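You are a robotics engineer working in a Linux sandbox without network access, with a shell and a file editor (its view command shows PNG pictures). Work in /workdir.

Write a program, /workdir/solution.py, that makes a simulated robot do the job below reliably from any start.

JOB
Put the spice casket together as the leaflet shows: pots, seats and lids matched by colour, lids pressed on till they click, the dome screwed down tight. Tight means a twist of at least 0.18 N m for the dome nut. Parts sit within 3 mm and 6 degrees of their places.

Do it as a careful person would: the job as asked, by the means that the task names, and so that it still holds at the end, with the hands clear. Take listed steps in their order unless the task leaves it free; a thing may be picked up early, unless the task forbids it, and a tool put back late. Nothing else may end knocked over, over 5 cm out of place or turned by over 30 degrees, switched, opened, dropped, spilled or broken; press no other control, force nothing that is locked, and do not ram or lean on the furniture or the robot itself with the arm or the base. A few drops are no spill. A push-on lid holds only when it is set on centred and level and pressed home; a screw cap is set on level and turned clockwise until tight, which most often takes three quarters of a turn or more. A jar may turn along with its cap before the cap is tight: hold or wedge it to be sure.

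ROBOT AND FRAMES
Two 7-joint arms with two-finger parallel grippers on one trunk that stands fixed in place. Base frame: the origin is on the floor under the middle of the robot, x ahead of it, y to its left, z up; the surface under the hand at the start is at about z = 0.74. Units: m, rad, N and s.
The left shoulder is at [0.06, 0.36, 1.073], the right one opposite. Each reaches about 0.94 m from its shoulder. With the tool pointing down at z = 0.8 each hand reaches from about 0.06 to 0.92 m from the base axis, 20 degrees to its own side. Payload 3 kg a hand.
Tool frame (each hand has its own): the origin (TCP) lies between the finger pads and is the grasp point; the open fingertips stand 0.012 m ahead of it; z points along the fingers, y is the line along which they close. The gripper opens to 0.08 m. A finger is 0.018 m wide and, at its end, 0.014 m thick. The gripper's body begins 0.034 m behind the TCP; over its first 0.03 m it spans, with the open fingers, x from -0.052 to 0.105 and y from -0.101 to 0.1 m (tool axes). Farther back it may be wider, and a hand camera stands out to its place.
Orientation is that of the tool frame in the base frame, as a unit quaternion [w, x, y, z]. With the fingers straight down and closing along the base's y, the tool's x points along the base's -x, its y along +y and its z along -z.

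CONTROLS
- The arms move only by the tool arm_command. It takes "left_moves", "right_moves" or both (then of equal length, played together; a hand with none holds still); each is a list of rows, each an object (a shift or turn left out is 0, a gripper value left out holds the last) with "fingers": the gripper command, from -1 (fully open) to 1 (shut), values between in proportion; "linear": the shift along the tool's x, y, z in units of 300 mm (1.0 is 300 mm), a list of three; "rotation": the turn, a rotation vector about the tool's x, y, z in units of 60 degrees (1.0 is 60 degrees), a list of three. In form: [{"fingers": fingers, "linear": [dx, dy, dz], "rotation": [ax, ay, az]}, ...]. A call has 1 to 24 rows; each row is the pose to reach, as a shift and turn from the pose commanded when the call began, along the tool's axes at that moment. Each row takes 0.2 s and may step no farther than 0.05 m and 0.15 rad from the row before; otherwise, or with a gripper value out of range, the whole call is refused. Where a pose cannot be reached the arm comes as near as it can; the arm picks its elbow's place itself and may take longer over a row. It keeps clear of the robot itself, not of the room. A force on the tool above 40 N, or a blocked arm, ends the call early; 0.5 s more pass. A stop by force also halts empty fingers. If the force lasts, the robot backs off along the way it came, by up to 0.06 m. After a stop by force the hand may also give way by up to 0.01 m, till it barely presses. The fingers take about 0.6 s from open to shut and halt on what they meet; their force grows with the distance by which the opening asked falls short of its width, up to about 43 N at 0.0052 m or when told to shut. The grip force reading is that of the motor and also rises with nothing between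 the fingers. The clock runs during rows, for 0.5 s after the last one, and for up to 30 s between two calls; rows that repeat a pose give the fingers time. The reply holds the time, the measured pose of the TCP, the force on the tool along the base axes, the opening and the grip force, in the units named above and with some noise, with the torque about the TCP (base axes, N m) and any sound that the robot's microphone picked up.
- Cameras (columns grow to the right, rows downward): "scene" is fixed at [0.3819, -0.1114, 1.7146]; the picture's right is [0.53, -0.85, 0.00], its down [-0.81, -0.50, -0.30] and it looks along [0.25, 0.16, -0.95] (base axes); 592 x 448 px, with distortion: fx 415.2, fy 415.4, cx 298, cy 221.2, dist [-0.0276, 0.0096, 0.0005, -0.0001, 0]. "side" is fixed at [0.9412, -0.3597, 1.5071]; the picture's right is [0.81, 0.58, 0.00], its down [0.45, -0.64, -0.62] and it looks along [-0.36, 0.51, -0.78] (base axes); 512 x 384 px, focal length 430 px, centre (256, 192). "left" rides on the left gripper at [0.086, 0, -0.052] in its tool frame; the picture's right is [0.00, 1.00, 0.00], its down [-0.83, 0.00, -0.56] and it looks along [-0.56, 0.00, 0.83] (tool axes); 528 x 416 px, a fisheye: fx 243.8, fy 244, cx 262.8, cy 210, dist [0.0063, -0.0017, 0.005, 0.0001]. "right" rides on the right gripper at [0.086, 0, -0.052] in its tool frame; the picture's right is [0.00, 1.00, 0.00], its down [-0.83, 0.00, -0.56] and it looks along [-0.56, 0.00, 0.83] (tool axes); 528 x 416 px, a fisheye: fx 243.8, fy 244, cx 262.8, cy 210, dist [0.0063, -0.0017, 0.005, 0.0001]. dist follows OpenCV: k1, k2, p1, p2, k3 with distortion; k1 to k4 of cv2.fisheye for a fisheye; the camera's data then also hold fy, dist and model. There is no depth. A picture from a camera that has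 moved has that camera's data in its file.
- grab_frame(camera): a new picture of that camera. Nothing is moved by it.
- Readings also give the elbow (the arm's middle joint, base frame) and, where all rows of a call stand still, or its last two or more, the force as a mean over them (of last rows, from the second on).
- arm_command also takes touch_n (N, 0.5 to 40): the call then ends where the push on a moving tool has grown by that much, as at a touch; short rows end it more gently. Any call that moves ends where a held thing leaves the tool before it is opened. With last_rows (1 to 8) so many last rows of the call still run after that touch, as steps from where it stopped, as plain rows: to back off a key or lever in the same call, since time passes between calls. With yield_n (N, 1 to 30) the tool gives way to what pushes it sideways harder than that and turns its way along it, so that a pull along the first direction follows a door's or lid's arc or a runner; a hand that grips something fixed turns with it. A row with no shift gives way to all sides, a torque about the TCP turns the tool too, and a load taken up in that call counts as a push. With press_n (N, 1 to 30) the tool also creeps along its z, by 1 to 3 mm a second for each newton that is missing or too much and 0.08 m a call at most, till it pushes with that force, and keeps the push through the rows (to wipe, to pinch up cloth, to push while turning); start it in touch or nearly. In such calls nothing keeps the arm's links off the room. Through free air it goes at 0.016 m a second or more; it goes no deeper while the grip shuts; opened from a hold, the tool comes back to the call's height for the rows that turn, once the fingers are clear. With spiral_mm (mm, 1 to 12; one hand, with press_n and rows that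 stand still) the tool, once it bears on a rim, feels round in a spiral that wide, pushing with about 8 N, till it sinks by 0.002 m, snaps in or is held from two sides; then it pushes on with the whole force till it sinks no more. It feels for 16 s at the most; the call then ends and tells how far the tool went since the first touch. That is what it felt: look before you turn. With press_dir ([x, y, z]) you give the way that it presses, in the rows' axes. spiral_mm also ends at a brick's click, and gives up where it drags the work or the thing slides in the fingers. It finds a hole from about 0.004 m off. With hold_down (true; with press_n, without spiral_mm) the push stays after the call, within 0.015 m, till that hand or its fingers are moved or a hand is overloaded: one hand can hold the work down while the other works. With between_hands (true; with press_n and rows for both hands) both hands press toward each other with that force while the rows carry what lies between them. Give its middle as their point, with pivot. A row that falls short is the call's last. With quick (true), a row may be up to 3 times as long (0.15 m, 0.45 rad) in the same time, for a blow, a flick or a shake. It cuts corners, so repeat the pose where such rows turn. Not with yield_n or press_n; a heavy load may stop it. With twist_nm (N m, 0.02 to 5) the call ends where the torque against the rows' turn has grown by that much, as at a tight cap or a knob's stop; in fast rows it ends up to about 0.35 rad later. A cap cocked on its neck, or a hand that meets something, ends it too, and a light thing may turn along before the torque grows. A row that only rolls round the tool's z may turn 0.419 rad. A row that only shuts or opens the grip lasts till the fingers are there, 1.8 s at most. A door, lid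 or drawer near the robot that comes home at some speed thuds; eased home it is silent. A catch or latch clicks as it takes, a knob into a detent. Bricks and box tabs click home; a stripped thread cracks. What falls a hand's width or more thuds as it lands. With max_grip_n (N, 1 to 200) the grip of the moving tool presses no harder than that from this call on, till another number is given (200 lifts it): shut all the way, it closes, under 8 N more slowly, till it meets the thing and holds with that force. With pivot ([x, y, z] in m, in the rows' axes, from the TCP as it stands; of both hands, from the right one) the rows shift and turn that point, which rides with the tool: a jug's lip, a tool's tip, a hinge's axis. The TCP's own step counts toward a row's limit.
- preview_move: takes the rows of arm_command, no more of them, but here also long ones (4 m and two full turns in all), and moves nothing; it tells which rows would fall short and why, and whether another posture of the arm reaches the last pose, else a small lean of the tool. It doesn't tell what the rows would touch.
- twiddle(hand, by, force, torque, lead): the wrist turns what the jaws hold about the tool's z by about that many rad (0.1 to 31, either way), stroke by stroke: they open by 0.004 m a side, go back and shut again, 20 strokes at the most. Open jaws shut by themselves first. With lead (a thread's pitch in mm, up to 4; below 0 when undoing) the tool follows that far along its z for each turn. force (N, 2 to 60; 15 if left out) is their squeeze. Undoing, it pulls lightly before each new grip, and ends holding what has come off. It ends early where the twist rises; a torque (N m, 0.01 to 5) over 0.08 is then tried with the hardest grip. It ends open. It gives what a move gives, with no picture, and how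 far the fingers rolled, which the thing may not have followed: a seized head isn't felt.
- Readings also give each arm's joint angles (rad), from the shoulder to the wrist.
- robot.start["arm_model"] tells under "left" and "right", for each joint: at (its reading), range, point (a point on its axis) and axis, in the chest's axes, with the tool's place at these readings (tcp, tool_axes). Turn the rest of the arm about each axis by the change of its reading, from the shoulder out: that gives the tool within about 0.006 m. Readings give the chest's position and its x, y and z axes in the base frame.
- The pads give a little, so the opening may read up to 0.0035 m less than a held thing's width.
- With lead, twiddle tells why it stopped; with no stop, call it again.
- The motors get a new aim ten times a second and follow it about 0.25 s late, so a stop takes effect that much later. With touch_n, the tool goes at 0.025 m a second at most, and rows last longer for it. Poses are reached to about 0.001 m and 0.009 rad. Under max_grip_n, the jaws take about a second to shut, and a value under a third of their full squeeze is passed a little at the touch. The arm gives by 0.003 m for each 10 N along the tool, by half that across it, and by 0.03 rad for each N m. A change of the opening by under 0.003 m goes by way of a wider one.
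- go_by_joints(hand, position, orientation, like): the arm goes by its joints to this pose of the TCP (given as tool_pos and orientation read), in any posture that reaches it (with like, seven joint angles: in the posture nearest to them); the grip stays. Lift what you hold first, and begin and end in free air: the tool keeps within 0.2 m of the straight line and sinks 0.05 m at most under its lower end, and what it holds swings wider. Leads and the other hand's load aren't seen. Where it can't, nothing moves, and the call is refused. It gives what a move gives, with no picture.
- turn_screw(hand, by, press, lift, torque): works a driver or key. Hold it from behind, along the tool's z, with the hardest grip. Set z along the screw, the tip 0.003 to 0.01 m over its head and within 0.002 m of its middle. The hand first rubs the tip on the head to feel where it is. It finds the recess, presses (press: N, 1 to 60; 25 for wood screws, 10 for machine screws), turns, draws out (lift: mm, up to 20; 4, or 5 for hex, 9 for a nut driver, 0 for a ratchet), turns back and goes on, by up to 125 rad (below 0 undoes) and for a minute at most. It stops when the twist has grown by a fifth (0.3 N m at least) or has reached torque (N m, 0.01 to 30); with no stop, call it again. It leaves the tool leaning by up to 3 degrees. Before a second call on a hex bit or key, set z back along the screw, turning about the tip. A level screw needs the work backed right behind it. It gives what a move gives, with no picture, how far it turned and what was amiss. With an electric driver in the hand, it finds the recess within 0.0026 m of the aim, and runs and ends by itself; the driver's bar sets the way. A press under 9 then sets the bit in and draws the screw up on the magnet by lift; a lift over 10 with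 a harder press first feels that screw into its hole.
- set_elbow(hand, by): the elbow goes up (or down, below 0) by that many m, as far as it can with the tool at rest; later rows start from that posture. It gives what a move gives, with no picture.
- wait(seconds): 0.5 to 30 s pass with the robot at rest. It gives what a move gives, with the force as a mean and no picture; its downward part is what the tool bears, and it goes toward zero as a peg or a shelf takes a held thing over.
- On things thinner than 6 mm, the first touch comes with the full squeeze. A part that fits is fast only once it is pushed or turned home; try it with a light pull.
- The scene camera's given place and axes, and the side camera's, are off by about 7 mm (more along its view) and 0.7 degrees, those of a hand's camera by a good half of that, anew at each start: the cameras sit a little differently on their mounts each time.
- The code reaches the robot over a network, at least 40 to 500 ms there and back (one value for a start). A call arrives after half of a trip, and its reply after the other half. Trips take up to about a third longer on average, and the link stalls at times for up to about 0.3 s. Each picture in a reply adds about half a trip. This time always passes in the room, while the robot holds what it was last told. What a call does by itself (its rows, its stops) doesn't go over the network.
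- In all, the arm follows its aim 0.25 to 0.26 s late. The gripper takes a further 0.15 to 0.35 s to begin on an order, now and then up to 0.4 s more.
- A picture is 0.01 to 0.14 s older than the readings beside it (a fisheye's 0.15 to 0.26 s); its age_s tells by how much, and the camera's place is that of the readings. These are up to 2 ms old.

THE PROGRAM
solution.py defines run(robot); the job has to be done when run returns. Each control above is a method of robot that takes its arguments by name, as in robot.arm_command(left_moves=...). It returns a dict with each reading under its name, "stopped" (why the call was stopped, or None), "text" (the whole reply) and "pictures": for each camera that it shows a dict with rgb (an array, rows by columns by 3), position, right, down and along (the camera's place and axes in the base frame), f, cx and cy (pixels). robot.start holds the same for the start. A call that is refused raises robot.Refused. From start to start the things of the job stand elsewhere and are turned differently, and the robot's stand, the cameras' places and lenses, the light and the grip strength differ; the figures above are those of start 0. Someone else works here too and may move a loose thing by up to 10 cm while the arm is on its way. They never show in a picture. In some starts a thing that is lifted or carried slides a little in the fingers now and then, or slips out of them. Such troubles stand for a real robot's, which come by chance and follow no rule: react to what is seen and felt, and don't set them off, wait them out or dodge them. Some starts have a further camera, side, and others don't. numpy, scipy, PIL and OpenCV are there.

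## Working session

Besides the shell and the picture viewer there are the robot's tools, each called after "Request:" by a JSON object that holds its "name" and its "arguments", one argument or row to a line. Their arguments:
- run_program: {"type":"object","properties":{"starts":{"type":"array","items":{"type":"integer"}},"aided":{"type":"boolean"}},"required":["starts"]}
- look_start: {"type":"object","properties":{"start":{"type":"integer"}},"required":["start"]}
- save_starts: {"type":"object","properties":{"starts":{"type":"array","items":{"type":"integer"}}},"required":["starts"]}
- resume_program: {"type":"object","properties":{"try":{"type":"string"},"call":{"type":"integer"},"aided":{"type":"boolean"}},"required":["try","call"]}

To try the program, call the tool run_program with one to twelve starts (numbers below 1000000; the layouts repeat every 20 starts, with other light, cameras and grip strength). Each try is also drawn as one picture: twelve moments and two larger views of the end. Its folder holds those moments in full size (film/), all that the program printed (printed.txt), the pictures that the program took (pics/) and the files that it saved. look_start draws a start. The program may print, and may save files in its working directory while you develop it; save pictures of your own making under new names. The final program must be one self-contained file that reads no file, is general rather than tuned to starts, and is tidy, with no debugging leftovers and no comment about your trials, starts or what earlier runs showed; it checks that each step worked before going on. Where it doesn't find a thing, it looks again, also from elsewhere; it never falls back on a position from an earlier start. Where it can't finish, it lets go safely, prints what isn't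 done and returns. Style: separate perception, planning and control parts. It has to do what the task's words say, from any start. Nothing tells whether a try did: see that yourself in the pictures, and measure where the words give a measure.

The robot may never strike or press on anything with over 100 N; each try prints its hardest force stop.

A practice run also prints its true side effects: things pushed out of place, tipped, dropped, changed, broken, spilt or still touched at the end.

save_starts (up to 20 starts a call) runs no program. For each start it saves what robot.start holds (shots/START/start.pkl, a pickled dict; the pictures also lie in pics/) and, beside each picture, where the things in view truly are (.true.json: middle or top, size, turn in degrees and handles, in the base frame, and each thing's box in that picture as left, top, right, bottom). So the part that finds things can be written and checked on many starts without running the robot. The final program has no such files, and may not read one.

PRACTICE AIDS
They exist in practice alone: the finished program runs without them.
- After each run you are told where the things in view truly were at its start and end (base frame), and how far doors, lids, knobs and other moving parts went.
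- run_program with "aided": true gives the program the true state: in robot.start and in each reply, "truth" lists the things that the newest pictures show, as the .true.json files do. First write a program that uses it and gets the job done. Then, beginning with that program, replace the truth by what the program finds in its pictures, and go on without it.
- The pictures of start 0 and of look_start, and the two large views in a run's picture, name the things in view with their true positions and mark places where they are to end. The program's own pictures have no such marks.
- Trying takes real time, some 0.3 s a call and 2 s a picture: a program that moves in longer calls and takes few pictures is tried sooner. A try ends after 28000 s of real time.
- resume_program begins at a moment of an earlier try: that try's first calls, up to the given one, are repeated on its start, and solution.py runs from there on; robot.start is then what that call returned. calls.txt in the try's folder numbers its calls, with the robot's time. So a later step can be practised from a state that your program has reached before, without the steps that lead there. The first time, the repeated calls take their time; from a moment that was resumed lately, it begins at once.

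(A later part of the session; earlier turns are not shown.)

```bash
cd /workdir && cat src/a_head.py
```

```text
"""Assemble the spice casket: pots into their seats, lids onto the pots, dome on, nut tight.

The file has four parts: the shapes of the kit and the hand, perception, planning and control.
Lengths are in metres and angles in radians unless a name or a comment says otherwise.
"""
import copy
from dataclasses import dataclass
from itertools import chain
from typing import NamedTuple

import cv2
import numpy as np
from scipy import ndimage
from scipy.spatial import cKDTree
from scipy.spatial.transform import Rotation

# ======================================================================================
# Geometry: helpers, the kit's shapes and the hand's shape
# ======================================================================================

UP = np.array([0.0, 0.0, 1.0])
WOOD, BOARD, BRASS, RED, GREEN, BLUE, WHITE, GREY, MIRROR = range(9)
COLOURS = {"red": RED, "green": GREEN, "blue": BLUE, "white": WHITE}


def unit(v):
    v = np.asarray(v, float)
    return v / (np.linalg.norm(v, axis=-1, keepdims=True) + 1e-12)


def turn(rotation_vector):
    return Rotation.from_rotvec(rotation_vector).as_matrix()


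def rotvec(matrix):
    return Rotation.from_matrix(matrix).as_rotvec()


def unwound(matrices):
    """Rotation vectors for a path of rotations; they go on growing past half a turn."""
    quats = Rotation.from_matrix(matrices).as_quat(canonical=True)
    quats[1:] *= np.cumprod(np.sign((quats[1:] * quats[:-1]).sum(1)))[:, None]
    return unit(quats[:, :3]) * 2 * np.arctan2(np.linalg.norm(quats[:, :3], axis=1), quats[:, 3])[:, None]


def swing(a, b):
    """The shortest rotation that takes direction a to direction b."""
    normal = np.cross(a, b)
    sine = np.linalg.norm(normal)
    if sine < 1e-9:
        normal = np.cross(a, np.eye(3)[np.argmin(np.abs(a))])
    return turn(unit(normal) * np.arctan2(sine, a @ b))


def angle_between(a, b):
    return np.arccos(np.clip(a @ b, -1, 1))


def heading(angle):
    """The level unit vector (or vectors) at this angle from the base's x."""
    return np.stack([np.cos(angle), np.sin(angle), np.zeros_like(angle, float)], -1)


def bearing(v):
    return np.arctan2(v[..., 1], v[..., 0])


def wrap(angle):
    return (angle + np.pi) % (2 * np.pi) - np.pi


def ramp(x, zero, one):
    return np.clip((x - zero) / (one - zero), 0, 1)


def level_grid(low, high, step):
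    x, y = np.meshgrid(np.arange(low[0], high[0], step), np.arange(low[1], high[1], step), indexing="ij")
    return np.stack([x, y, np.zeros_like(x)], -1)


class Piece:
    """A surface of revolution; each row is (radius mm, height mm, material up to the next row)."""

    def __init__(self, rows):
        rows = np.array(rows, float)
        self.r, self.z = rows[:, 0] / 1000, rows[:, 1] / 1000
        self.material = rows[:-1, 2].astype(int)
        self.offset = np.zeros(3)
        self.middle = UP * (self.z.min() + self.z.max()) / 2
        self.extent = np.hypot(self.r, self.z - self.middle[2]).max()

    def shifted(self, offset):
        piece = copy.copy(self)
        piece.offset, piece.middle = self.offset + offset, self.middle + offset
        return piece


def pot_piece(paint):
    return Piece([(0, 0.3, BRASS), (21.8, 0.3, BRASS), (21.8, 9.8, paint), (21.8, 27.7, BRASS), (22, 38, BRASS),
                  (19.3, 38, BRASS), (19.3, 2, BRASS), (0, 2, BRASS)])


def lid_piece(paint):
    return Piece([(0, 0.7, BRASS), (18.4, 0.7, BRASS), (19, 6.3, BRASS), (22, 6.3, BRASS), (22, 7.8, BRASS),
                  (20, 8.4, paint), (5.7, 9.3, MIRROR), (6.8, 20.3, BRASS), (4.4, 22.2, BRASS), (0, 23, BRASS)])


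def seat_piece(paint):
    return Piece([(25, 4.6, paint), (25.4, 12.1, paint), (23, 12.1, paint), (23, 5, paint), (0, 5, paint)])


DISH_PIECE = Piece([(0, 0.8, BRASS), (76.6, 0.8, BRASS), (77, 10.2, BRASS), (70, 10.2, BRASS), (69.8, 21.5, BRASS),
                    (67.5, 22, BRASS), (67.5, 4.6, BRASS), (0, 4.6, BRASS)])
POST_PIECE = Piece([(3.9, 4.6, MIRROR), (3.9, 100, GREY), (3.9, 109, GREY), (3, 110, GREY), (0, 110, GREY)])
DOME_PIECE = Piece([(72, 0.4, BRASS), (76.8, 0.4, BRASS), (76.8, 3, GREY), (75, 38.7, GREY), (70.3, 50.8, GREY),
                    (58.2, 61.2, GREY), (41.5, 67.5, GREY), (14.3, 71.6, BRASS), (13.3, 87, BRASS), (15, 87.2, BRASS),
                    (15.1, 89, BRASS), (5, 89, MIRROR), (5, 72, MIRROR)])
NUT_PIECE = Piece([(0, 0.2, BRASS), (9.4, 0.2, BRASS), (10, 3, BRASS), (13.9, 5.8, BRASS), (13.6, 18.3, BRASS),
                   (3, 24, BRASS), (3.9, 26.2, BRASS), (0, 30, BRASS)])

SEAT_ANGLE = {"red": 0.0, "green": np.pi / 2, "blue": np.pi, "white": -np.pi / 2}
SEAT_CIRCLE = 0.040
SEAT_FLOOR = 0.005      # a seated pot's foot over the dish's foot
LID_HOME = 0.032        # a home lid's foot over its pot's foot
DOME_HOME = 0.0105      # the seated dome's foot over the dish's foot
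POST_TOP = 0.110
NUT_HOME = 0.0997       # the tight nut's foot over the dish's foot
THREAD_PITCH = 0.00125
THREAD_ANGLE = 38.0     # from the top of the thread to the tight nut
BOARD_THICKNESS = 0.012
BOARD_RIM = 0.005       # the wooden rim round the board's blue top
TABLE = 0.74            # each arm's heights are shifted so that the table, as it sees it, lies here

POTS, LIDS = ([f"{colour} {kind}" for colour in COLOURS] for kind in ("pot", "lid"))
STEPS = [POTS, LIDS, ["dome"], ["nut"]]
PARTS = ["dish", "dome", *POTS, *LIDS, "nut"]


def seat_offset(colour):
    return SEAT_CIRCLE * heading(SEAT_ANGLE[colour])


def home_offset(name):
    """Where a part's foot belongs, in the dish's frame."""
    colour, _, kind = name.rpartition(" ")
    height = {"pot": SEAT_FLOOR, "lid": SEAT_FLOOR + LID_HOME, "dome": DOME_HOME, "nut": NUT_HOME, "post": 0}[kind]
    return UP * height + (seat_offset(colour) if colour else 0)


def pieces_of(kind, colour):
    if kind == "dish":
        return [DISH_PIECE, POST_PIECE] + [seat_piece(COLOURS[c]).shifted(seat_offset(c)) for c in COLOURS]
    if kind in ("pot", "lid"):
        return [(pot_piece if kind == "pot" else lid_piece)(COLOURS[colour])]
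    return [{"dome": DOME_PIECE, "nut": NUT_PIECE, "post": POST_PIECE}[kind]]


class Thing:
    """A part of the kit at a pose: `foot` is the middle of its underside, `axes` its frame."""

    def __init__(self, name, foot=(0, 0, 0), axes=np.eye(3)):
        self.name = name
        self.colour, _, self.kind = name.rpartition(" ")
        self.pieces = pieces_of(self.kind, self.colour)
        self.radius = max(p.r.max() for p in self.pieces)
        self.height = max(p.z.max() for p in self.pieces)
        self.foot, self.axes = np.array(foot, float), axes
        self.covered = False    # true of the dish once the dome is on it
        self.support = 0.0      # the share of its outline that the pictures bore out
        self.span = 0.0         # its width between the fingers, while it is held
        self.mouth = np.zeros(3)    # of a pot: the way in which it has been seen to open; the longer, the surer

    def at(self, foot, axes=None):
        moved = copy.copy(self)
        moved.foot, moved.axes = np.array(foot, float), self.axes if axes is None else axes
        return moved

    def centred(self, middle, axes):
        return self.at(middle - axes[:, 2] * self.height / 2, axes)

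    def resting(self, spot, axes):
        """The thing in this attitude, with its middle over a spot of the floor and its lowest point on it."""
        thing = self.centred(spot, axes)
        return thing.at(thing.foot + UP * (spot - thing.surface(0.02))[:, 2].max())

    def point(self, local):
        return self.foot + np.asarray(local) @ self.axes.T

    @property
    def axis(self):
        return self.axes[:, 2]

    @property
    def middle(self):
        return self.foot + self.axis * self.height / 2

    @property
    def tilt(self):
        return angle_between(self.axis, UP)

    def upright(self, foot):
        return self.at(foot, swing(self.axis, UP) @ self.axes)

    def surface(self, step=0.004):
        """Points spread over the whole surface."""
        points = []
        for piece in self.pieces:
            along = np.r_[0, np.cumsum(np.hypot(np.diff(piece.r), np.diff(piece.z)))]
            for s in np.union1d(along, np.arange(0, along[-1], step)):
                r, z = np.interp(s, along, piece.r), np.interp(s, along, piece.z)
                ring = heading(np.linspace(0, 2 * np.pi, 2 + int(2 * np.pi * r / step), endpoint=False))
                points.append(piece.offset + r * ring + z * UP)
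        return self.point(np.vstack(points))


def apart(a, b):
    return np.linalg.norm(a.middle - b.middle)


def alike(a, b):
    """Whether two sightings of a thing agree."""
    return apart(a, b) < 0.006 and angle_between(a.axis, b.axis) < 0.2


class Pose(NamedTuple):
    """A pose of a tool, or an array of them. A `grip` is a held thing, given in the tool's frame."""
    place: np.ndarray
    axes: np.ndarray

    def raised(self, height):
        return Pose(self.place + UP * height, self.axes)

    def shifted(self, local):
        return Pose(self.place + self.axes @ np.asarray(local, float), self.axes)

    def turned(self, rotation, pivot):
        return Pose(pivot + rotation @ (self.place - pivot), rotation @ self.axes)

    def grip_on(self, thing):
        return thing.at((thing.foot - self.place) @ self.axes, self.axes.T @ thing.axes)

    def carrying(self, grip):
        return grip.at(self.place + self.axes @ grip.foot, self.axes @ grip.axes)

    def each(self):
        return [Pose(*pose) for pose in zip(*self)]


def hand_axes(yaw, pitch):
    """Fingers down and camera toward the robot, then pitched (camera down) and turned about the vertical."""
    return turn(np.multiply.outer(yaw, UP)) @ turn([0, -pitch, 0]) @ np.diag([-1.0, 1.0, -1.0])


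CAMERA_PLACE = np.array([0.086, 0.0, -0.052])      # in the tool's frame
CAMERA_ALONG = unit([-0.5627, 0.0, 0.8266])
FULL_OPENING = 0.08


def finger_boxes(opening):
    """Both fingers as boxes (lowest corner, highest corner) in the tool's frame."""
    half = opening / 2
    one = [((-0.009, half, -0.012), (0.009, half + 0.0145, 0.012)),
           ((-0.010, half + 0.008, -0.021), (0.010, half + 0.023, -0.010)),
           ((-0.011, half + 0.014, -0.036), (0.011, half + 0.030, -0.019))]
    other = [((lo[0], -hi[1], lo[2]), (hi[0], -lo[1], hi[2])) for lo, hi in one]
    return np.array(one + other)


BODY_BOXES = np.array([((-0.021, -0.102, -0.060), (0.021, 0.102, -0.034)),      # palm
                       ((-0.032, -0.102, -0.105), (0.032, 0.102, -0.055)),
                       ((-0.053, -0.017, -0.085), (-0.028, 0.017, -0.044)),     # plug box
                       ((0.025, -0.008, -0.103), (0.085, 0.008, -0.075)),       # camera stalk
                       ((0.074, -0.018, -0.090), (0.110, 0.018, -0.048)),       # camera
                       ((-0.060, -0.060, -0.270), (0.060, 0.060, -0.100))])     # wrist
```

```bash
cd /workdir && sed -n 1,290p src/d_act.py
```

```text
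# ======================================================================================
# Control
# ======================================================================================

PATIENCE = 14       # tries in a row that may bring no progress


class Trouble(Exception):
    """A step did not go as planned."""


class OutOfReach(Trouble):
    """The arm cannot take the planned pose; nothing has moved."""


class Stuck(Trouble):
    """No next step was found."""


class Arm:
    """Moves one arm and reads its senses. All moves start from the measured pose."""

    def __init__(self, robot, readings, side):
        self.robot, self.readings, self.side = robot, readings, side
        self.reach = Reach(side, robot.start)
        self.calibration = None
        self.heard = ""

    def read(self, name):
        return np.array(self.readings[f"{self.side}_{name}"], float)

    @property
    def rise(self):
        return self.calibration.rise if self.calibration else 0.0

    @property
    def pose(self):
        axes = Rotation.from_quat(np.roll(self.read("orientation"), -1)).as_matrix()
        return Pose(self.read("tool_pos") - UP * self.rise, axes)

    def _rows(self, poses, opening=None):
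        place, axes = self.pose
        fingers = {} if opening is None else {"fingers": 1 - 2 * opening / FULL_OPENING}
        shifts = (np.array([pose.place for pose in poses]) - place) @ axes / 0.3
        turns = unwound(axes.T @ np.array([pose.axes for pose in poses])) / np.radians(60)
        return {f"{self.side}_moves": [{"linear": shift, "rotation": rotation, **fingers}
                                       for shift, rotation in zip(shifts.tolist(), turns.tolist())]}

    def _note(self, reply):
        self.readings.update(reply)
        self.heard += reply["text"].partition("heard")[2]
        return reply["stopped"]

    def send(self, poses, opening=None, **options):
        """Run up to 24 rows; gives the reason if they were stopped."""
        return self._note(self.robot.arm_command(**self._rows(poses, opening), **options))

    def can_follow(self, poses):
        chosen = np.unique(np.linspace(0, len(poses) - 1, 24).round().astype(int))
        return "fall short" not in self.robot.preview_move(**self._rows([poses[i] for i in chosen]))["text"]

    def follow(self, poses, opening=None):
        for first in range(0, len(poses), 24):
            part = poses[first:first + 24]
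            stopped = self.send(part, opening)
            if stopped:
                raise Trouble(f"the {self.side} arm was stopped: {stopped}")
            if np.linalg.norm(self.pose.place - part[-1].place) > 0.008:
                self.reach.refused.append(poses[-1])
                raise Trouble(f"the {self.side} arm fell short")

    def settle(self, goal, point=(0, 0, 0)):
        """Go straight to the goal and correct until this point of the tool is where it belongs."""
        for _ in range(3):
            self.follow(line(self.pose, goal, step=0.02) + [goal])
            miss = self.pose.shifted(point).place - goal.shifted(point).place
            if np.hypot(*miss[:2]) < 0.0007 and abs(miss[2]) < 0.0015 and turning(self.pose, goal) < 0.012:
                break

    def feel(self, shift, force, step=0.003):
        """Shift the tool slowly; tells whether it met something that pushed back with this force."""
        pose = self.pose
        step = max(step, np.linalg.norm(shift) / 23.5)
        return bool(self.send(line(pose, Pose(pose.place + shift, pose.axes), step=step), touch_n=force))

    def seek(self, force):
        """Press down and feel round in a small spiral until the held part sinks in."""
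        pose = self.pose
        self.send([pose] * 2, press_n=force, press_dir=(-UP @ pose.axes).tolist(), spiral_mm=4)

    def lift(self, height):
        self.follow(line(self.pose, self.pose.raised(height), step=0.02))

    def ease_off(self):
        """Take the arm's spring out of a downward push."""
        push = self.read("force")[2]
        if push > 2:
            self.send([self.pose.raised(0.0004 * (push - 1))])

    def open(self, opening):
        self.send([self.pose] * 2, opening)

    def shut(self):
        self.send([self.pose] * 2, 0.0, max_grip_n=200)

    def look(self):
        self._note(self.robot.wait(seconds=0.5))
        picture = self.robot.grab_frame(camera=self.side)["pictures"][self.side]
        view = View(picture, self.pose.raised(self.rise), float(self.read("width")))
        return view.develop(self.calibration) if self.calibration else view

    def spare_roll(self, way):
        """How far the last joint lets the tool turn about its z: clockwise from above for way 1, else back."""
        low, high = self.reach.roll_range
        roll = self.read("joint angles")[6]
        return (high - roll if way * self.reach.sign > 0 else roll - low) - 0.3

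    def roll(self, angle, step, pivot=None, **options):
        """Turn about the tool's z, by 24 steps at most; gives the reason if the turn was stopped."""
        pose = self.pose
        count = int(np.clip(np.ceil(abs(angle) / step), 1, 24))
        angles = np.sign(angle) * np.minimum(step * np.arange(1, count + 1), abs(angle))
        pivot = pose.place if pivot is None else pivot
        return self.send([pose.turned(turn(a * pose.axes[:, 2]), pivot) for a in angles], **options)

    def twiddle(self, angle, lead):
        """Turn a nut along its thread, stroke by stroke; gives the angle turned and the reason for a stop."""
        reply = self.robot.twiddle(hand=self.side, by=angle, force=20, torque=0.08, lead=np.sign(angle) * lead)
        return reply["fingers rolled"], self._note(reply)


class Assembler:
    """Does the job step by step, checks each step and tries again where one went wrong."""

    def __init__(self, robot):
        readings = dict(robot.start)
        self.arms = {side: Arm(robot, readings, side) for side in ("left", "right")}
        self.arm = None         # the arm at work; the other one is parked
        self.grip = None        # the part that it holds
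        self.taken_at = None    # the pose in which it took that part
        self.dish_spot = None   # where the dish is to stand
        self.clicked = set()    # the lids that were heard to click
        self.scene = self.planner = None
        self.refusal = robot.Refused

    # ------------------------------------------------------------ getting about

    def go(self, goal, opening=None, then=()):
        """Travel to the goal, if the arm can also do the poses that are to follow it."""
        arm = self.arm
        if self.planner:
            way = self.planner.way(arm.side, arm.pose, goal, max(opening or 0, arm.read("width")), self.grip)
        else:
            way = line(arm.pose, goal, arm.reach.twist(arm.pose, goal))
        if not arm.can_follow(way + list(then)):
            arm.reach.refused += [goal, *then]
            raise OutOfReach(f"the {arm.side} arm cannot get there")
        arm.follow(way, opening)

    def visit(self, goal, opening=FULL_OPENING):
        """Take the empty hand to the goal; tells whether it is within reach."""
        try:
            self.go(goal, opening)
        except OutOfReach:
            return False
        return True

    def park(self):
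        if self.arm:
            if not any(self.visit(sided_pose(self.arm.side, *PARK, yaw)) for yaw in (0, 1.5, -1.5)):
                raise Trouble(f"the {self.arm.side} arm finds no way back")
            self.arm = None

    def use(self, side):
        if self.arm is not self.arms[side]:
            self.park()
            self.arm = self.arms[side]

    # ------------------------------------------------------------ looking

    def views_from(self, poses):
        return (self.arm.look() for pose in poses if self.visit(pose))

    def survey(self):
        """Find the board, calibrate both hand cameras and find everything on the table."""
        self.use("right")
        self.use("left")
        board, overviews = None, []
        for view in self.views_from(sided_pose("left", *row) for row in OVERVIEWS):
            overviews.append(view.develop(Calibration(np.zeros(6), 0.0, board_colour([view]))))
            board = find_board(overviews)
            if board:
                break
        else:
            raise Trouble("the work board is not to be seen")
        views = []
        for side, earlier in (("left", overviews), ("right", [])):
            self.use(side)
            own = earlier + list(self.views_from(survey_poses(side, self.arm.reach, board)))
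            self.arm.calibration = calibrate(own)
            views += [view.develop(self.arm.calibration) for view in own]
        self.scene = Scene(find_board(views) or board)
        self.scene.observe(views)
        self.scene.clutter = find_clutter(views, self.scene.others(None), self.scene.board)
        self.planner = Planner(self.scene, {side: arm.reach for side, arm in self.arms.items()})

    def round_about(self, target, distance, count):
        """Poses from which the arm at work sees a point from so many more sides."""
        seen_from = [self.arm.pose]
        while len(seen_from) <= count:
            pose = self.planner.viewpoint(self.arm.side, target, distance, seen_from).pose
            if not pose:
                return
            seen_from.append(pose)
            yield pose

    def round_dish(self):
        dish = self.scene.loose.get("dish")
        return self.round_about(dish.point(UP * 0.04), 0.2, 3) if dish else ()

    def search_rounds(self, views):
        """Groups of poses for a search: round the dish, high up, at any stray brass in the views, along the board."""
        scene, arm = self.scene, self.arm
        yield self.round_dish()
        yield chain(*(self.round_about(target, 0.35, 1) for target in wide_targets(arm.side, scene.board)))
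        for spot in stray_brass(views, scene.others(None), scene.board, 3) if views else ():
            yield self.round_about(spot + UP * 0.02, 0.2, 2)
        poses = survey_poses(arm.side, arm.reach, scene.board)
        yield from (poses[:4], poses[4:])

    def look_for(self, names):
        """Look round, with one hand and then the other, until the places of these things are known."""
        def lost():
            return [name for name in self.scene.missing() if name in names]

        first = self.arm.side if self.arm else "left"
        for side in sorted(self.arms, key=lambda side: side != first):
            if lost():
                self.use(side)
                views = []
                for poses in self.search_rounds(views):
                    new = list(self.views_from(poses))
                    views += new
                    if new:
                        self.scene.observe(views)
                    if not lost():
                        return
        if lost():
            raise Stuck("not found: " + ", ".join(lost()))

    def look_while_holding(self, closely=None):
        """Check the grip and the table in one picture."""
        view = self.arm.look()
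        self.check_hold()
        self.grip = self.scene.regard_grip(view, self.grip)
        self.scene.observe([view], closely)
        return view

    # ------------------------------------------------------------ taking and putting down

    def holds(self, grip):
        return abs(self.arm.read("width") - grip.span) < 0.003

    def check_hold(self):
        if not self.holds(self.grip):
            raise Trouble(f"the {self.grip.name} has slipped from the fingers")

    def take(self, choice):
        """Look at the part from close by and take it; tells whether it was still where it was expected."""
        name, scene, hover = choice.grip.name, self.scene, hover_of(choice.pose)
        expected = scene.loose[name]
        self.use(choice.side)
        arm = self.arm
        standing = expected.tilt < 0.03 and not scene.over_dish(expected) and expected.kind != "nut"
        aside = None if standing else self.planner.viewpoint(arm.side, expected.middle, 0.17, [hover]).pose
        views = list(self.views_from([aside] if aside else []))
        self.go(hover, choice.grip.span + LEEWAY, then=[choice.pose])
        scene.observe(views + [arm.look()], closely=name)
        thing = scene.loose.get(name)
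        if not thing or not alike(thing, expected):
            return False

        goal = moved_with(choice.pose, expected, thing)
        arm.settle(goal.shifted([0, 0, -0.028]))
        if arm.feel(goal.place - arm.pose.place, 5, step=0.005):
            raise Trouble(f"the hand met something beside the {name}")
        arm.shut()
        if not self.holds(choice.grip):
```

```bash
cd /workdir && sed -n 290,570p src/d_act.py; cat dev/tail.py
```

```text
        if not self.holds(choice.grip):
            raise Trouble(f"the fingers did not close on the {name}")
        seen, planned = arm.pose.grip_on(scene.loose.pop(name)), choice.grip
        foot = planned.foot + (seen.foot - planned.foot) * [1, 0, 1]      # the fingers have centred it
        self.grip = planned.at(foot, seen.axes if name == "dish" else planned.axes)
        scene.held, self.taken_at = arm.pose.carrying(self.grip), arm.pose
        return True

    def let_go(self):
        """Open the fingers and rise from the part; gives the part as it was left."""
        self.arm.ease_off()
        thing = self.arm.pose.carrying(self.grip)
        self.grip = self.scene.held = None
        self.arm.open(thing.span + LEEWAY)
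        self.arm.lift(0.03)
        return thing

    def put_down(self, goal):
        """Lower the held part onto the board or the table, let go and see how it has come to rest."""
        arm, planned = self.arm, goal.carrying(self.grip)
        self.go(goal.raised(0.025), then=[goal])
        self.look_while_holding()
        goal = moved_with(goal, goal.carrying(self.grip), planned)
        arm.settle(goal.raised(0.012))
        touched = arm.feel(-UP * 0.026, 4)
        self.check_hold()
        if not touched:
            arm.lift(0.02)
            raise Trouble(f"the {planned.name} did not come to stand")
        left = self.let_go()
        if left.tilt < 0.2:
            self.scene.loose[left.name] = left
        arm.lift(HOVER - 0.03)
        self.scene.observe([arm.look()], closely=left.name)

    def set_aside(self):
        """Put the held part down where it is best dealt with next, or else back where it was."""
        self.pull_free()
        if self.grip.kind == "dish":
            goal = poses_holding(self.grip, self.dish_spot, [0.0]).each()[0]
        else:
            goal = self.planner.resting_place(self.arm.side, self.grip, self.arm.pose).pose
        self.put_down(goal if goal and np.isfinite(self.arm.reach.strain(goal)) else self.taken_at)

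    # ------------------------------------------------------------ putting a part in

    def line_up(self):
        """Bring the held part over the casket and look at both; gives the pose that puts it in, and its place."""
        name, scene, arm, view = self.grip.name, self.scene, self.arm, None
        for _ in range(8):
            if "dish" not in scene.loose or self.planner.dish_spot() is not scene.loose["dish"]:
                raise Trouble("the dish is no longer where it was")
            choice = self.planner.placings(self.grip, near=arm.pose)[arm.side]
            if choice.cost > TOUCHING or view and scene.held.support < 0.6 * FOUND:
                raise Trouble(f"the {name} cannot be put in with this grip")
            lookout = lookout_of(choice.pose, self.grip.kind, scene.loose["dish"])
            if view and near(lookout, arm.pose):
                home = scene.home_of(name)
                pot = f"{self.grip.colour} pot"
                shift = scene.regard_fitted(pot, [view]).foot - scene.home_of(pot).foot if home.kind == "lid" else 0
                return Pose(choice.pose.place + shift, choice.pose.axes), home.at(home.foot + shift)
            try:
                self.go(lookout, then=[choice.pose.raised(0.1), choice.pose])
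                view = self.look_while_holding(closely="dish")
            except OutOfReach:
                continue
        raise Trouble(f"no way was found to put the {name} in")

    def height_over(self, home):
        self.check_hold()
        return (self.arm.pose.carrying(self.grip).foot - home.foot)[2]

    def lower_in(self, goal, home):
        """Lower the held part until it bears; tells whether it went in rather than onto an edge."""
        arm, handling = self.arm, HANDLING[self.grip.kind]
        drop = handling.entry - handling.bearing
        highest = handling.bearing + min(drop / 2, 0.004)
        self.go(goal.raised(handling.entry + 0.02))
        arm.settle(goal.raised(handling.entry + 0.004), self.grip.foot)
        arm.feel(-UP * (drop + 0.012), 4)
        if self.height_over(home) > highest - 0.001:
            arm.feel(-UP * (drop + 0.006), 7)
        if self.height_over(home) > highest - 0.001:
            arm.seek(8)
            arm.ease_off()
        return handling.bearing - 0.004 < self.height_over(home) < highest

    def press_home(self):
        """Press the lid until it clicks."""
        for force in (0, 12, 16, 20):
            if force and self.grip.name not in self.clicked:
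                self.arm.feel(-UP * 0.014, force, step=0.0015)
            if "snap" in self.arm.heard:
                self.clicked.add(self.grip.name)
        return self.grip.name in self.clicked

    def regrip_nut(self, axis):
        """Open the fingers, wind the wrist back and stand the hand squarely over the nut again."""
        arm, level = self.arm, self.arm.pose.place[2]
        arm.open(self.grip.span + LEEWAY)
        if arm.spare_roll(1) < 1.5:
            arm.roll(-2, 0.38)
        arm.settle(Pose(np.r_[axis[:2], level], swing(arm.pose.axes[:, 2], -UP) @ arm.pose.axes))
        arm.shut()
        self.grip = self.grip.at(self.grip.foot * [0, 0, 1], np.diag([1.0, -1.0, -1.0]))

    def run_nut(self, way):
        """Turn the nut down (way 1) until the twist rises, or up (way -1) until it is off; then hold it again."""
        turned = 0
        while turned < 1.5 * THREAD_ANGLE:
            angle, stopped = self.arm.twiddle(31 * way, THREAD_PITCH * 1000)
            turned += max(abs(angle), 3)
            if stopped:
                break
        self.regrip_nut(self.arm.pose.place)
        self.check_hold()

    def screw_tight(self, home):
        """Start the nut, run it down the thread, and tighten it while pressing the casket to the table."""
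        arm = self.arm
        axis = arm.pose.carrying(self.grip).foot
        arm.roll(np.clip(arm.spare_roll(1), 0.1, 2.4), 0.12, axis, twist_nm=0.14, press_n=4)
        self.check_hold()
        arm.ease_off()
        self.regrip_nut(arm.pose.carrying(self.grip).foot)
        self.run_nut(1)
        if self.height_over(home) > 0.004:
            self.run_nut(-1)
            return False
        for twist in (0.30, 0.28, 0.26, 0.24, 0.22):
            stopped = arm.roll(0.9, 0.04, twist_nm=twist, press_n=10)
            if stopped and "asked" in stopped:
                return True
            arm.ease_off()
            self.regrip_nut(arm.pose.place)
        return False

    def fasten(self, home):
        """Make a part that sits in its place fast, if it is one that clicks or screws on."""
        if self.grip.kind == "lid":
            return self.press_home()
        return self.grip.kind != "nut" or self.screw_tight(home)

    def confirm(self, name, placing):
        """See that the part just let go, and the others of its step, sit in their places."""
        scene, kind = self.scene, Thing(name).kind
        scene.fitted.append(name)
        doubtful = [part for part in scene.fitted if Thing(part).kind == kind]
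        self.visit(lookout_of(placing, "pot", scene.loose["dish"]).raised(0.04 * (kind in ("dome", "nut"))), None)
        for view in chain([self.arm.look()], self.views_from(self.round_dish())):
            scene.observe([view], closely="dish")
            doubtful = [part for part in doubtful if "dish" not in scene.loose or not scene.in_place(part, [view])]
            if not doubtful:
                return print(f"{name}: in place")
        scene.fitted = [part for part in scene.fitted if part not in doubtful]
        raise Trouble("not in its place: " + ", ".join(doubtful))

    def put_in(self):
        """Put the held part into its place in the casket, unless it sits there already, and make it fast."""
        name, arm, scene = self.grip.name, self.arm, self.scene
        arm.heard = ""
        done = scene.at_home(scene.held) and self.fasten(scene.home_of(name))
        for _ in range(4):
            if not done:
                self.pull_free()
                goal, home = self.line_up()
                arm.heard = ""
                done = (self.lower_in(goal, home) or "snap" in arm.heard) and self.fasten(home)
        if not done:
            raise Trouble(f"the {name} does not go in")
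        placing = arm.pose
        self.let_go()
        self.confirm(name, placing)

    def pull_free(self):
        """Lift the held part off the casket with a light pull; a part that holds fast is let go."""
        if self.scene.over_dish(self.arm.pose.carrying(self.grip)):
            if self.arm.feel(UP * (HANDLING[self.grip.kind].entry + 0.01), 7):
                self.check_hold()
                raise Trouble(f"the {self.let_go().name} does not come free")

    # ------------------------------------------------------------ the whole job

    def advance(self):
        """Deal with one part: first with any that lies in the dish, then with the dish, then with one that is due."""
        scene, planner = self.scene, self.planner
        self.look_for(["dish", *scene.due()])
        self.dish_spot = planner.dish_spot()
        names = [name for name, thing in scene.loose.items() if scene.over_dish(thing)]
        spot = None if names or self.dish_spot is scene.loose["dish"] else self.dish_spot
        names = names or (["dish"] if spot else scene.due())
        side = self.arm.side if self.arm else None
        choice = min((planner.grasp(scene.loose[name], side, spot) for name in names), key=lambda choice: choice.cost)
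        if not choice.pose:
            self.make_room(names)
        elif self.take(choice):
            self.put_in() if choice.direct or scene.at_home(scene.held) else self.set_aside()

    def make_room(self, names):
        """No grasp was found for these things: see whether they really lie so, then take a neighbour away."""
        scene = self.scene
        before = [scene.loose.pop(name) for name in names]
        self.look_for(names)
        if "dish" in scene.loose and all(alike(thing, scene.loose[thing.name]) for thing in before):
            choice = self.planner.clearing(names, self.arm.side)
            if not choice.pose:
                raise Stuck("out of reach: " + ", ".join(names))
            if choice.grip.name in scene.fitted:
                scene.unfit(choice.grip.name)
            if self.take(choice):
                self.set_aside()

    def recover(self):
        """Get the hand empty and clear after a step that went wrong."""
        if self.grip and self.holds(self.grip):
            self.set_aside()
        elif self.arm:
            self.grip = self.scene.held = None
            if self.arm.pose.place[2] < TABLE + 0.16:
                self.arm.open(min(self.arm.read("width") + LEEWAY, FULL_OPENING))
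                self.arm.lift(0.05)
            self.scene.observe([self.arm.look()])

    def assemble(self):
        """Go on until all parts are in, or until too many tries in a row have brought no progress."""
        troubled, progress, patience = False, 0, PATIENCE
        while self.scene.due() and patience > 0:
            try:
                if troubled:
                    self.recover()
                    troubled = False
                self.advance()
            except OutOfReach:
                troubled = bool(self.grip)
                patience += 0.5
            except Stuck as trouble:
                print(f"stuck: {trouble}")
                patience -= PATIENCE / 2.5
                for arm in self.arms.values():
                    arm.reach.refused.clear()
            except (Trouble, self.refusal) as trouble:
                print(f"trouble: {trouble}")
                troubled = True
            patience -= 1
            if len(self.scene.fitted) > progress:
                progress, patience = len(self.scene.fitted), PATIENCE

    def empty_hand(self):
        """Put down what is still held: on a free spot if that works, else on whatever lies below."""
        if self.grip and self.holds(self.grip):
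            self.attempt(self.set_aside)
        if self.grip and self.holds(self.grip):
            any(self.arm.feel(-UP * 0.06, 4) for _ in range(5))
            self.let_go()
        self.grip = None

    def attempt(self, step):
        try:
            step()
        except (Trouble, self.refusal) as trouble:
            print(f"trouble: {trouble}")

    def run(self):
        self.attempt(self.survey)
        if self.planner:
            self.assemble()
        self.attempt(self.empty_hand)
        self.attempt(self.park)
        undone = [name for step in STEPS for name in step if not self.scene or name not in self.scene.fitted]
        print("not done: " + ", ".join(undone) if undone else "the casket is assembled")


def run(robot):
    Assembler(robot).run()


# ---- development harness (not part of the final program)
import pickle, time, traceback
np.set_printoptions(suppress=True, linewidth=250, precision=1)
_LOG = open('log.txt', 'w'); _VIEWS = []; _TRUTH = {}; _CLOCK = [0]; _T0 = time.process_time()
_N = {'casket dish': 'dish', 'engraved dome': 'dome', 'dome nut': 'nut'}
for _c in COLOURS: _N[_c + ' spice pot'] = _c + ' pot'; _N[_c + ' pot lid'] = _c + ' lid'
def _log(*a): _LOG.write(f'{_CLOCK[0]:6.1f} ' + ' '.join(str(x) for x in a) + '\n'); _LOG.flush()
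_print = print
def print(*a):
    _log('PRINT', *a)
    if 'in place' not in str(a[0]): _print(round(_CLOCK[0]), *a)
class _Spy:
    def __init__(s, r): s.r = r; s.start = r.start; s.Refused = r.Refused; s.n = 0; s.last = r.start
    def __getattr__(s, name):
        def call(**k):
            r = getattr(s.r, name)(**k); s.n += 1; _CLOCK[0] = r.get('clock', _CLOCK[0])
            for t in r.get('truth') or []:
                if t['name'] in _N: _TRUTH[_N[t['name']]] = dict(t, when=s.n)
            if 'clock' in r and 'left_tool_pos' in r: s.last = r
            side = 'left' if 'left_moves' in k else 'right'
            extra = ' / '.join(l for l in r['text'].split('\n') if not l.startswith(('clock', 'left_', 'right_', 'chest', 'left joints', 'right joints', 'stops so far', 'stopped in')))
            if name == 'arm_command':
                if r['stopped']: extra += ' STOP ' + r['stopped'].split('): ')[-1][:60]
                rows = k[side + '_moves']
                _log(f'  #{s.n} {side[0]} {len(rows)}r', np.array(rows[-1]['linear']) * 300, (np.array(rows[-1]['rotation']) * 60).round().astype(int), {a: round(float(b), 2) for a, b in k.items() if 'moves' not in a and a != 'press_dir'} or '', '->', np.array(r[side + '_tool_pos']) * 1000, 'F', r[side + '_force'], 'Tz', r[side + '_ft_torque'][2], 'w', round(r[side + '_width'] * 1000, 1), r[side + '_grasp_force'], 'q', np.array(r[side + '_joint angles'])[[2, 4, 5, 6]], extra)
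            elif name == 'grab_frame':
                _VIEWS.append(dict(cam=k['camera'], tag='cal' if _JOB[0].planner is None else 'work', n=s.n, pic=r['pictures'][k['camera']], truth=r.get('truth'), read={a: b for a, b in s.last.items() if a not in ('truth', 'pictures', 'text')}))
                _log(f'  #{s.n} picture {len(_VIEWS) - 1}')
            elif name == 'twiddle': _log(f'  #{s.n} twiddle', k, np.array(r[k['hand'] + '_tool_pos']) * 1000, extra[:300])
            elif 'would fall short' in extra or 'heard' in extra: _log(f'  #{s.n}', name, extra[:300])
            if _CLOCK[0] > _MAXCLOCK or len(_VIEWS) > _MAXPICS: raise KeyboardInterrupt
            return r
        return call
def _desc(t):
    s = f'{t.name} {t.middle * 1000} tilt {np.degrees(t.tilt):.1f} sup {t.support:.2f}'
    if t.name in _TRUTH: T = _TRUTH[t.name]; s += f" | err {(t.middle - T['centre']) * 1000} true tilt {T['tilt']} (#{T['when']})"
    return s
def _wrap(cls, name, after=None, before=None):
    old = getattr(cls, name)
    def new(self, *a, **k):
        state = before(self, *a, **k) if before else None
        r = old(self, *a, **k)
        if after: after(self, r, state, *a, **k)
        return r
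    setattr(cls, name, new)
def _observed(s, r, old, views, closely=None):
    for n, t in s.loose.items():
        if old.get(n) is not t: _log('SEE', _desc(t))
    if s.missing(): _log('MISSING', s.missing())
_wrap(Scene, 'observe', _observed, lambda s, *a, **k: dict(s.loose))
_wrap(Scene, 'regard_grip', lambda s, r, st, v, g: _log('GRIP', _desc(s.held), 'moved', (r.middle - g.middle) * 1000, np.degrees(rotvec(r.axes @ g.axes.T)), 'foot', r.foot * 1000, 'pitch', round(np.degrees(np.arctan2(r.axis[0], -r.axis[2])), 1)))
_wrap(Scene, 'regard_fitted', lambda s, r, st, n, v: _log('FITTED', _desc(r), 'off home', (r.foot - s.home_of(n).foot) * 1000))
_wrap(Assembler, 'take', None, lambda s, c: _log('TAKE', c.grip.name, c.side, f'cost {c.cost:.1f} direct {c.direct} pitch {pitch_of(c.grip):.2f} z', c.pose.axes[:, 2] * 10, f'cpu {time.process_time() - _T0:.0f}'))
_wrap(Assembler, 'height_over', lambda s, r, st, h: _log(f'HEIGHT {r * 1000:.1f}'))
_wrap(Assembler, 'set_aside', None, lambda s: _log('ASIDE'))
def _preset(s, r, st, board):
    if _PRESET:
        c = lambda n: np.array(_TRUTH[n]['centre']) - _TRUTH['dish']['centre']
        s.fitted = [n for n in POTS + LIDS if n in _TRUTH and abs(np.hypot(*c(n)[:2]) - 0.04) < 0.002 and abs(c(n)[2] + (0.031 if 'pot' in n else 0.006)) < 0.0015]
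        _log('PRESET', s.fitted)
_wrap(Scene, '__init__', _preset)
_JOB = [None]; _RNG = [None]
#OPTS
_follow = Arm.follow; _DROPPED = {}
def _follow_dropping(self, poses, opening=None):
    job = _JOB[0]; g = job.grip
    if g and len(poses) >= 5 and _DROPPED.get(g.name, 0) < 1 and _RNG[0].random() < _DROP.get(g.kind, 0):
        _DROPPED[g.name] = _DROPPED.get(g.name, 0) + 1
        k = _RNG[0].integers(max(int(len(poses) * _DROPFROM) - 2, 0), len(poses) - 1)
        if k > 16: _follow(self, poses[:k - 8]); poses = poses[k - 8:]; k = 8
        rows = self._rows((poses + [poses[-1]] * 3)[:k + 4])
        for r in rows[self.side + '_moves'][k:]: r['fingers'] = 1 - 2 * (g.span + 0.02) / 0.08
        self._note(self.robot.arm_command(**rows)); _log('DROP', g.name)
        raise Trouble('dropped on purpose ' + g.name)
    return _follow(self, poses, opening)
Arm.follow = _follow_dropping
_lower = Assembler.lower_in
def _lower_off(self, goal, home):
    off = _OFFSET * heading(_RNG[0].random() * 7); _log('LOWER', self.grip.name, 'offset', off * 1000)
    return _lower(self, Pose(goal.place + off, goal.axes), home)
Assembler.lower_in = _lower_off
def run(robot):
    _RNG[0] = np.random.default_rng(int(np.asarray(robot.start['pictures']['left']['rgb']).sum()))
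    _JOB[0] = job = Assembler(_Spy(robot))
    try: job.run()
    except (Exception, KeyboardInterrupt): _log(traceback.format_exc()); _print(traceback.format_exc()[-700:])
    _print('fitted', len(job.scene.fitted) if job.scene else None, 'clock', _CLOCK[0], 'cpu', round(time.process_time() - _T0))
    pickle.dump(_VIEWS, open('log.pkl', 'wb'))
    pickle.dump({s: a.calibration and vars(a.calibration) for s, a in job.arms.items()}, open('cal.pkl', 'wb'))
```

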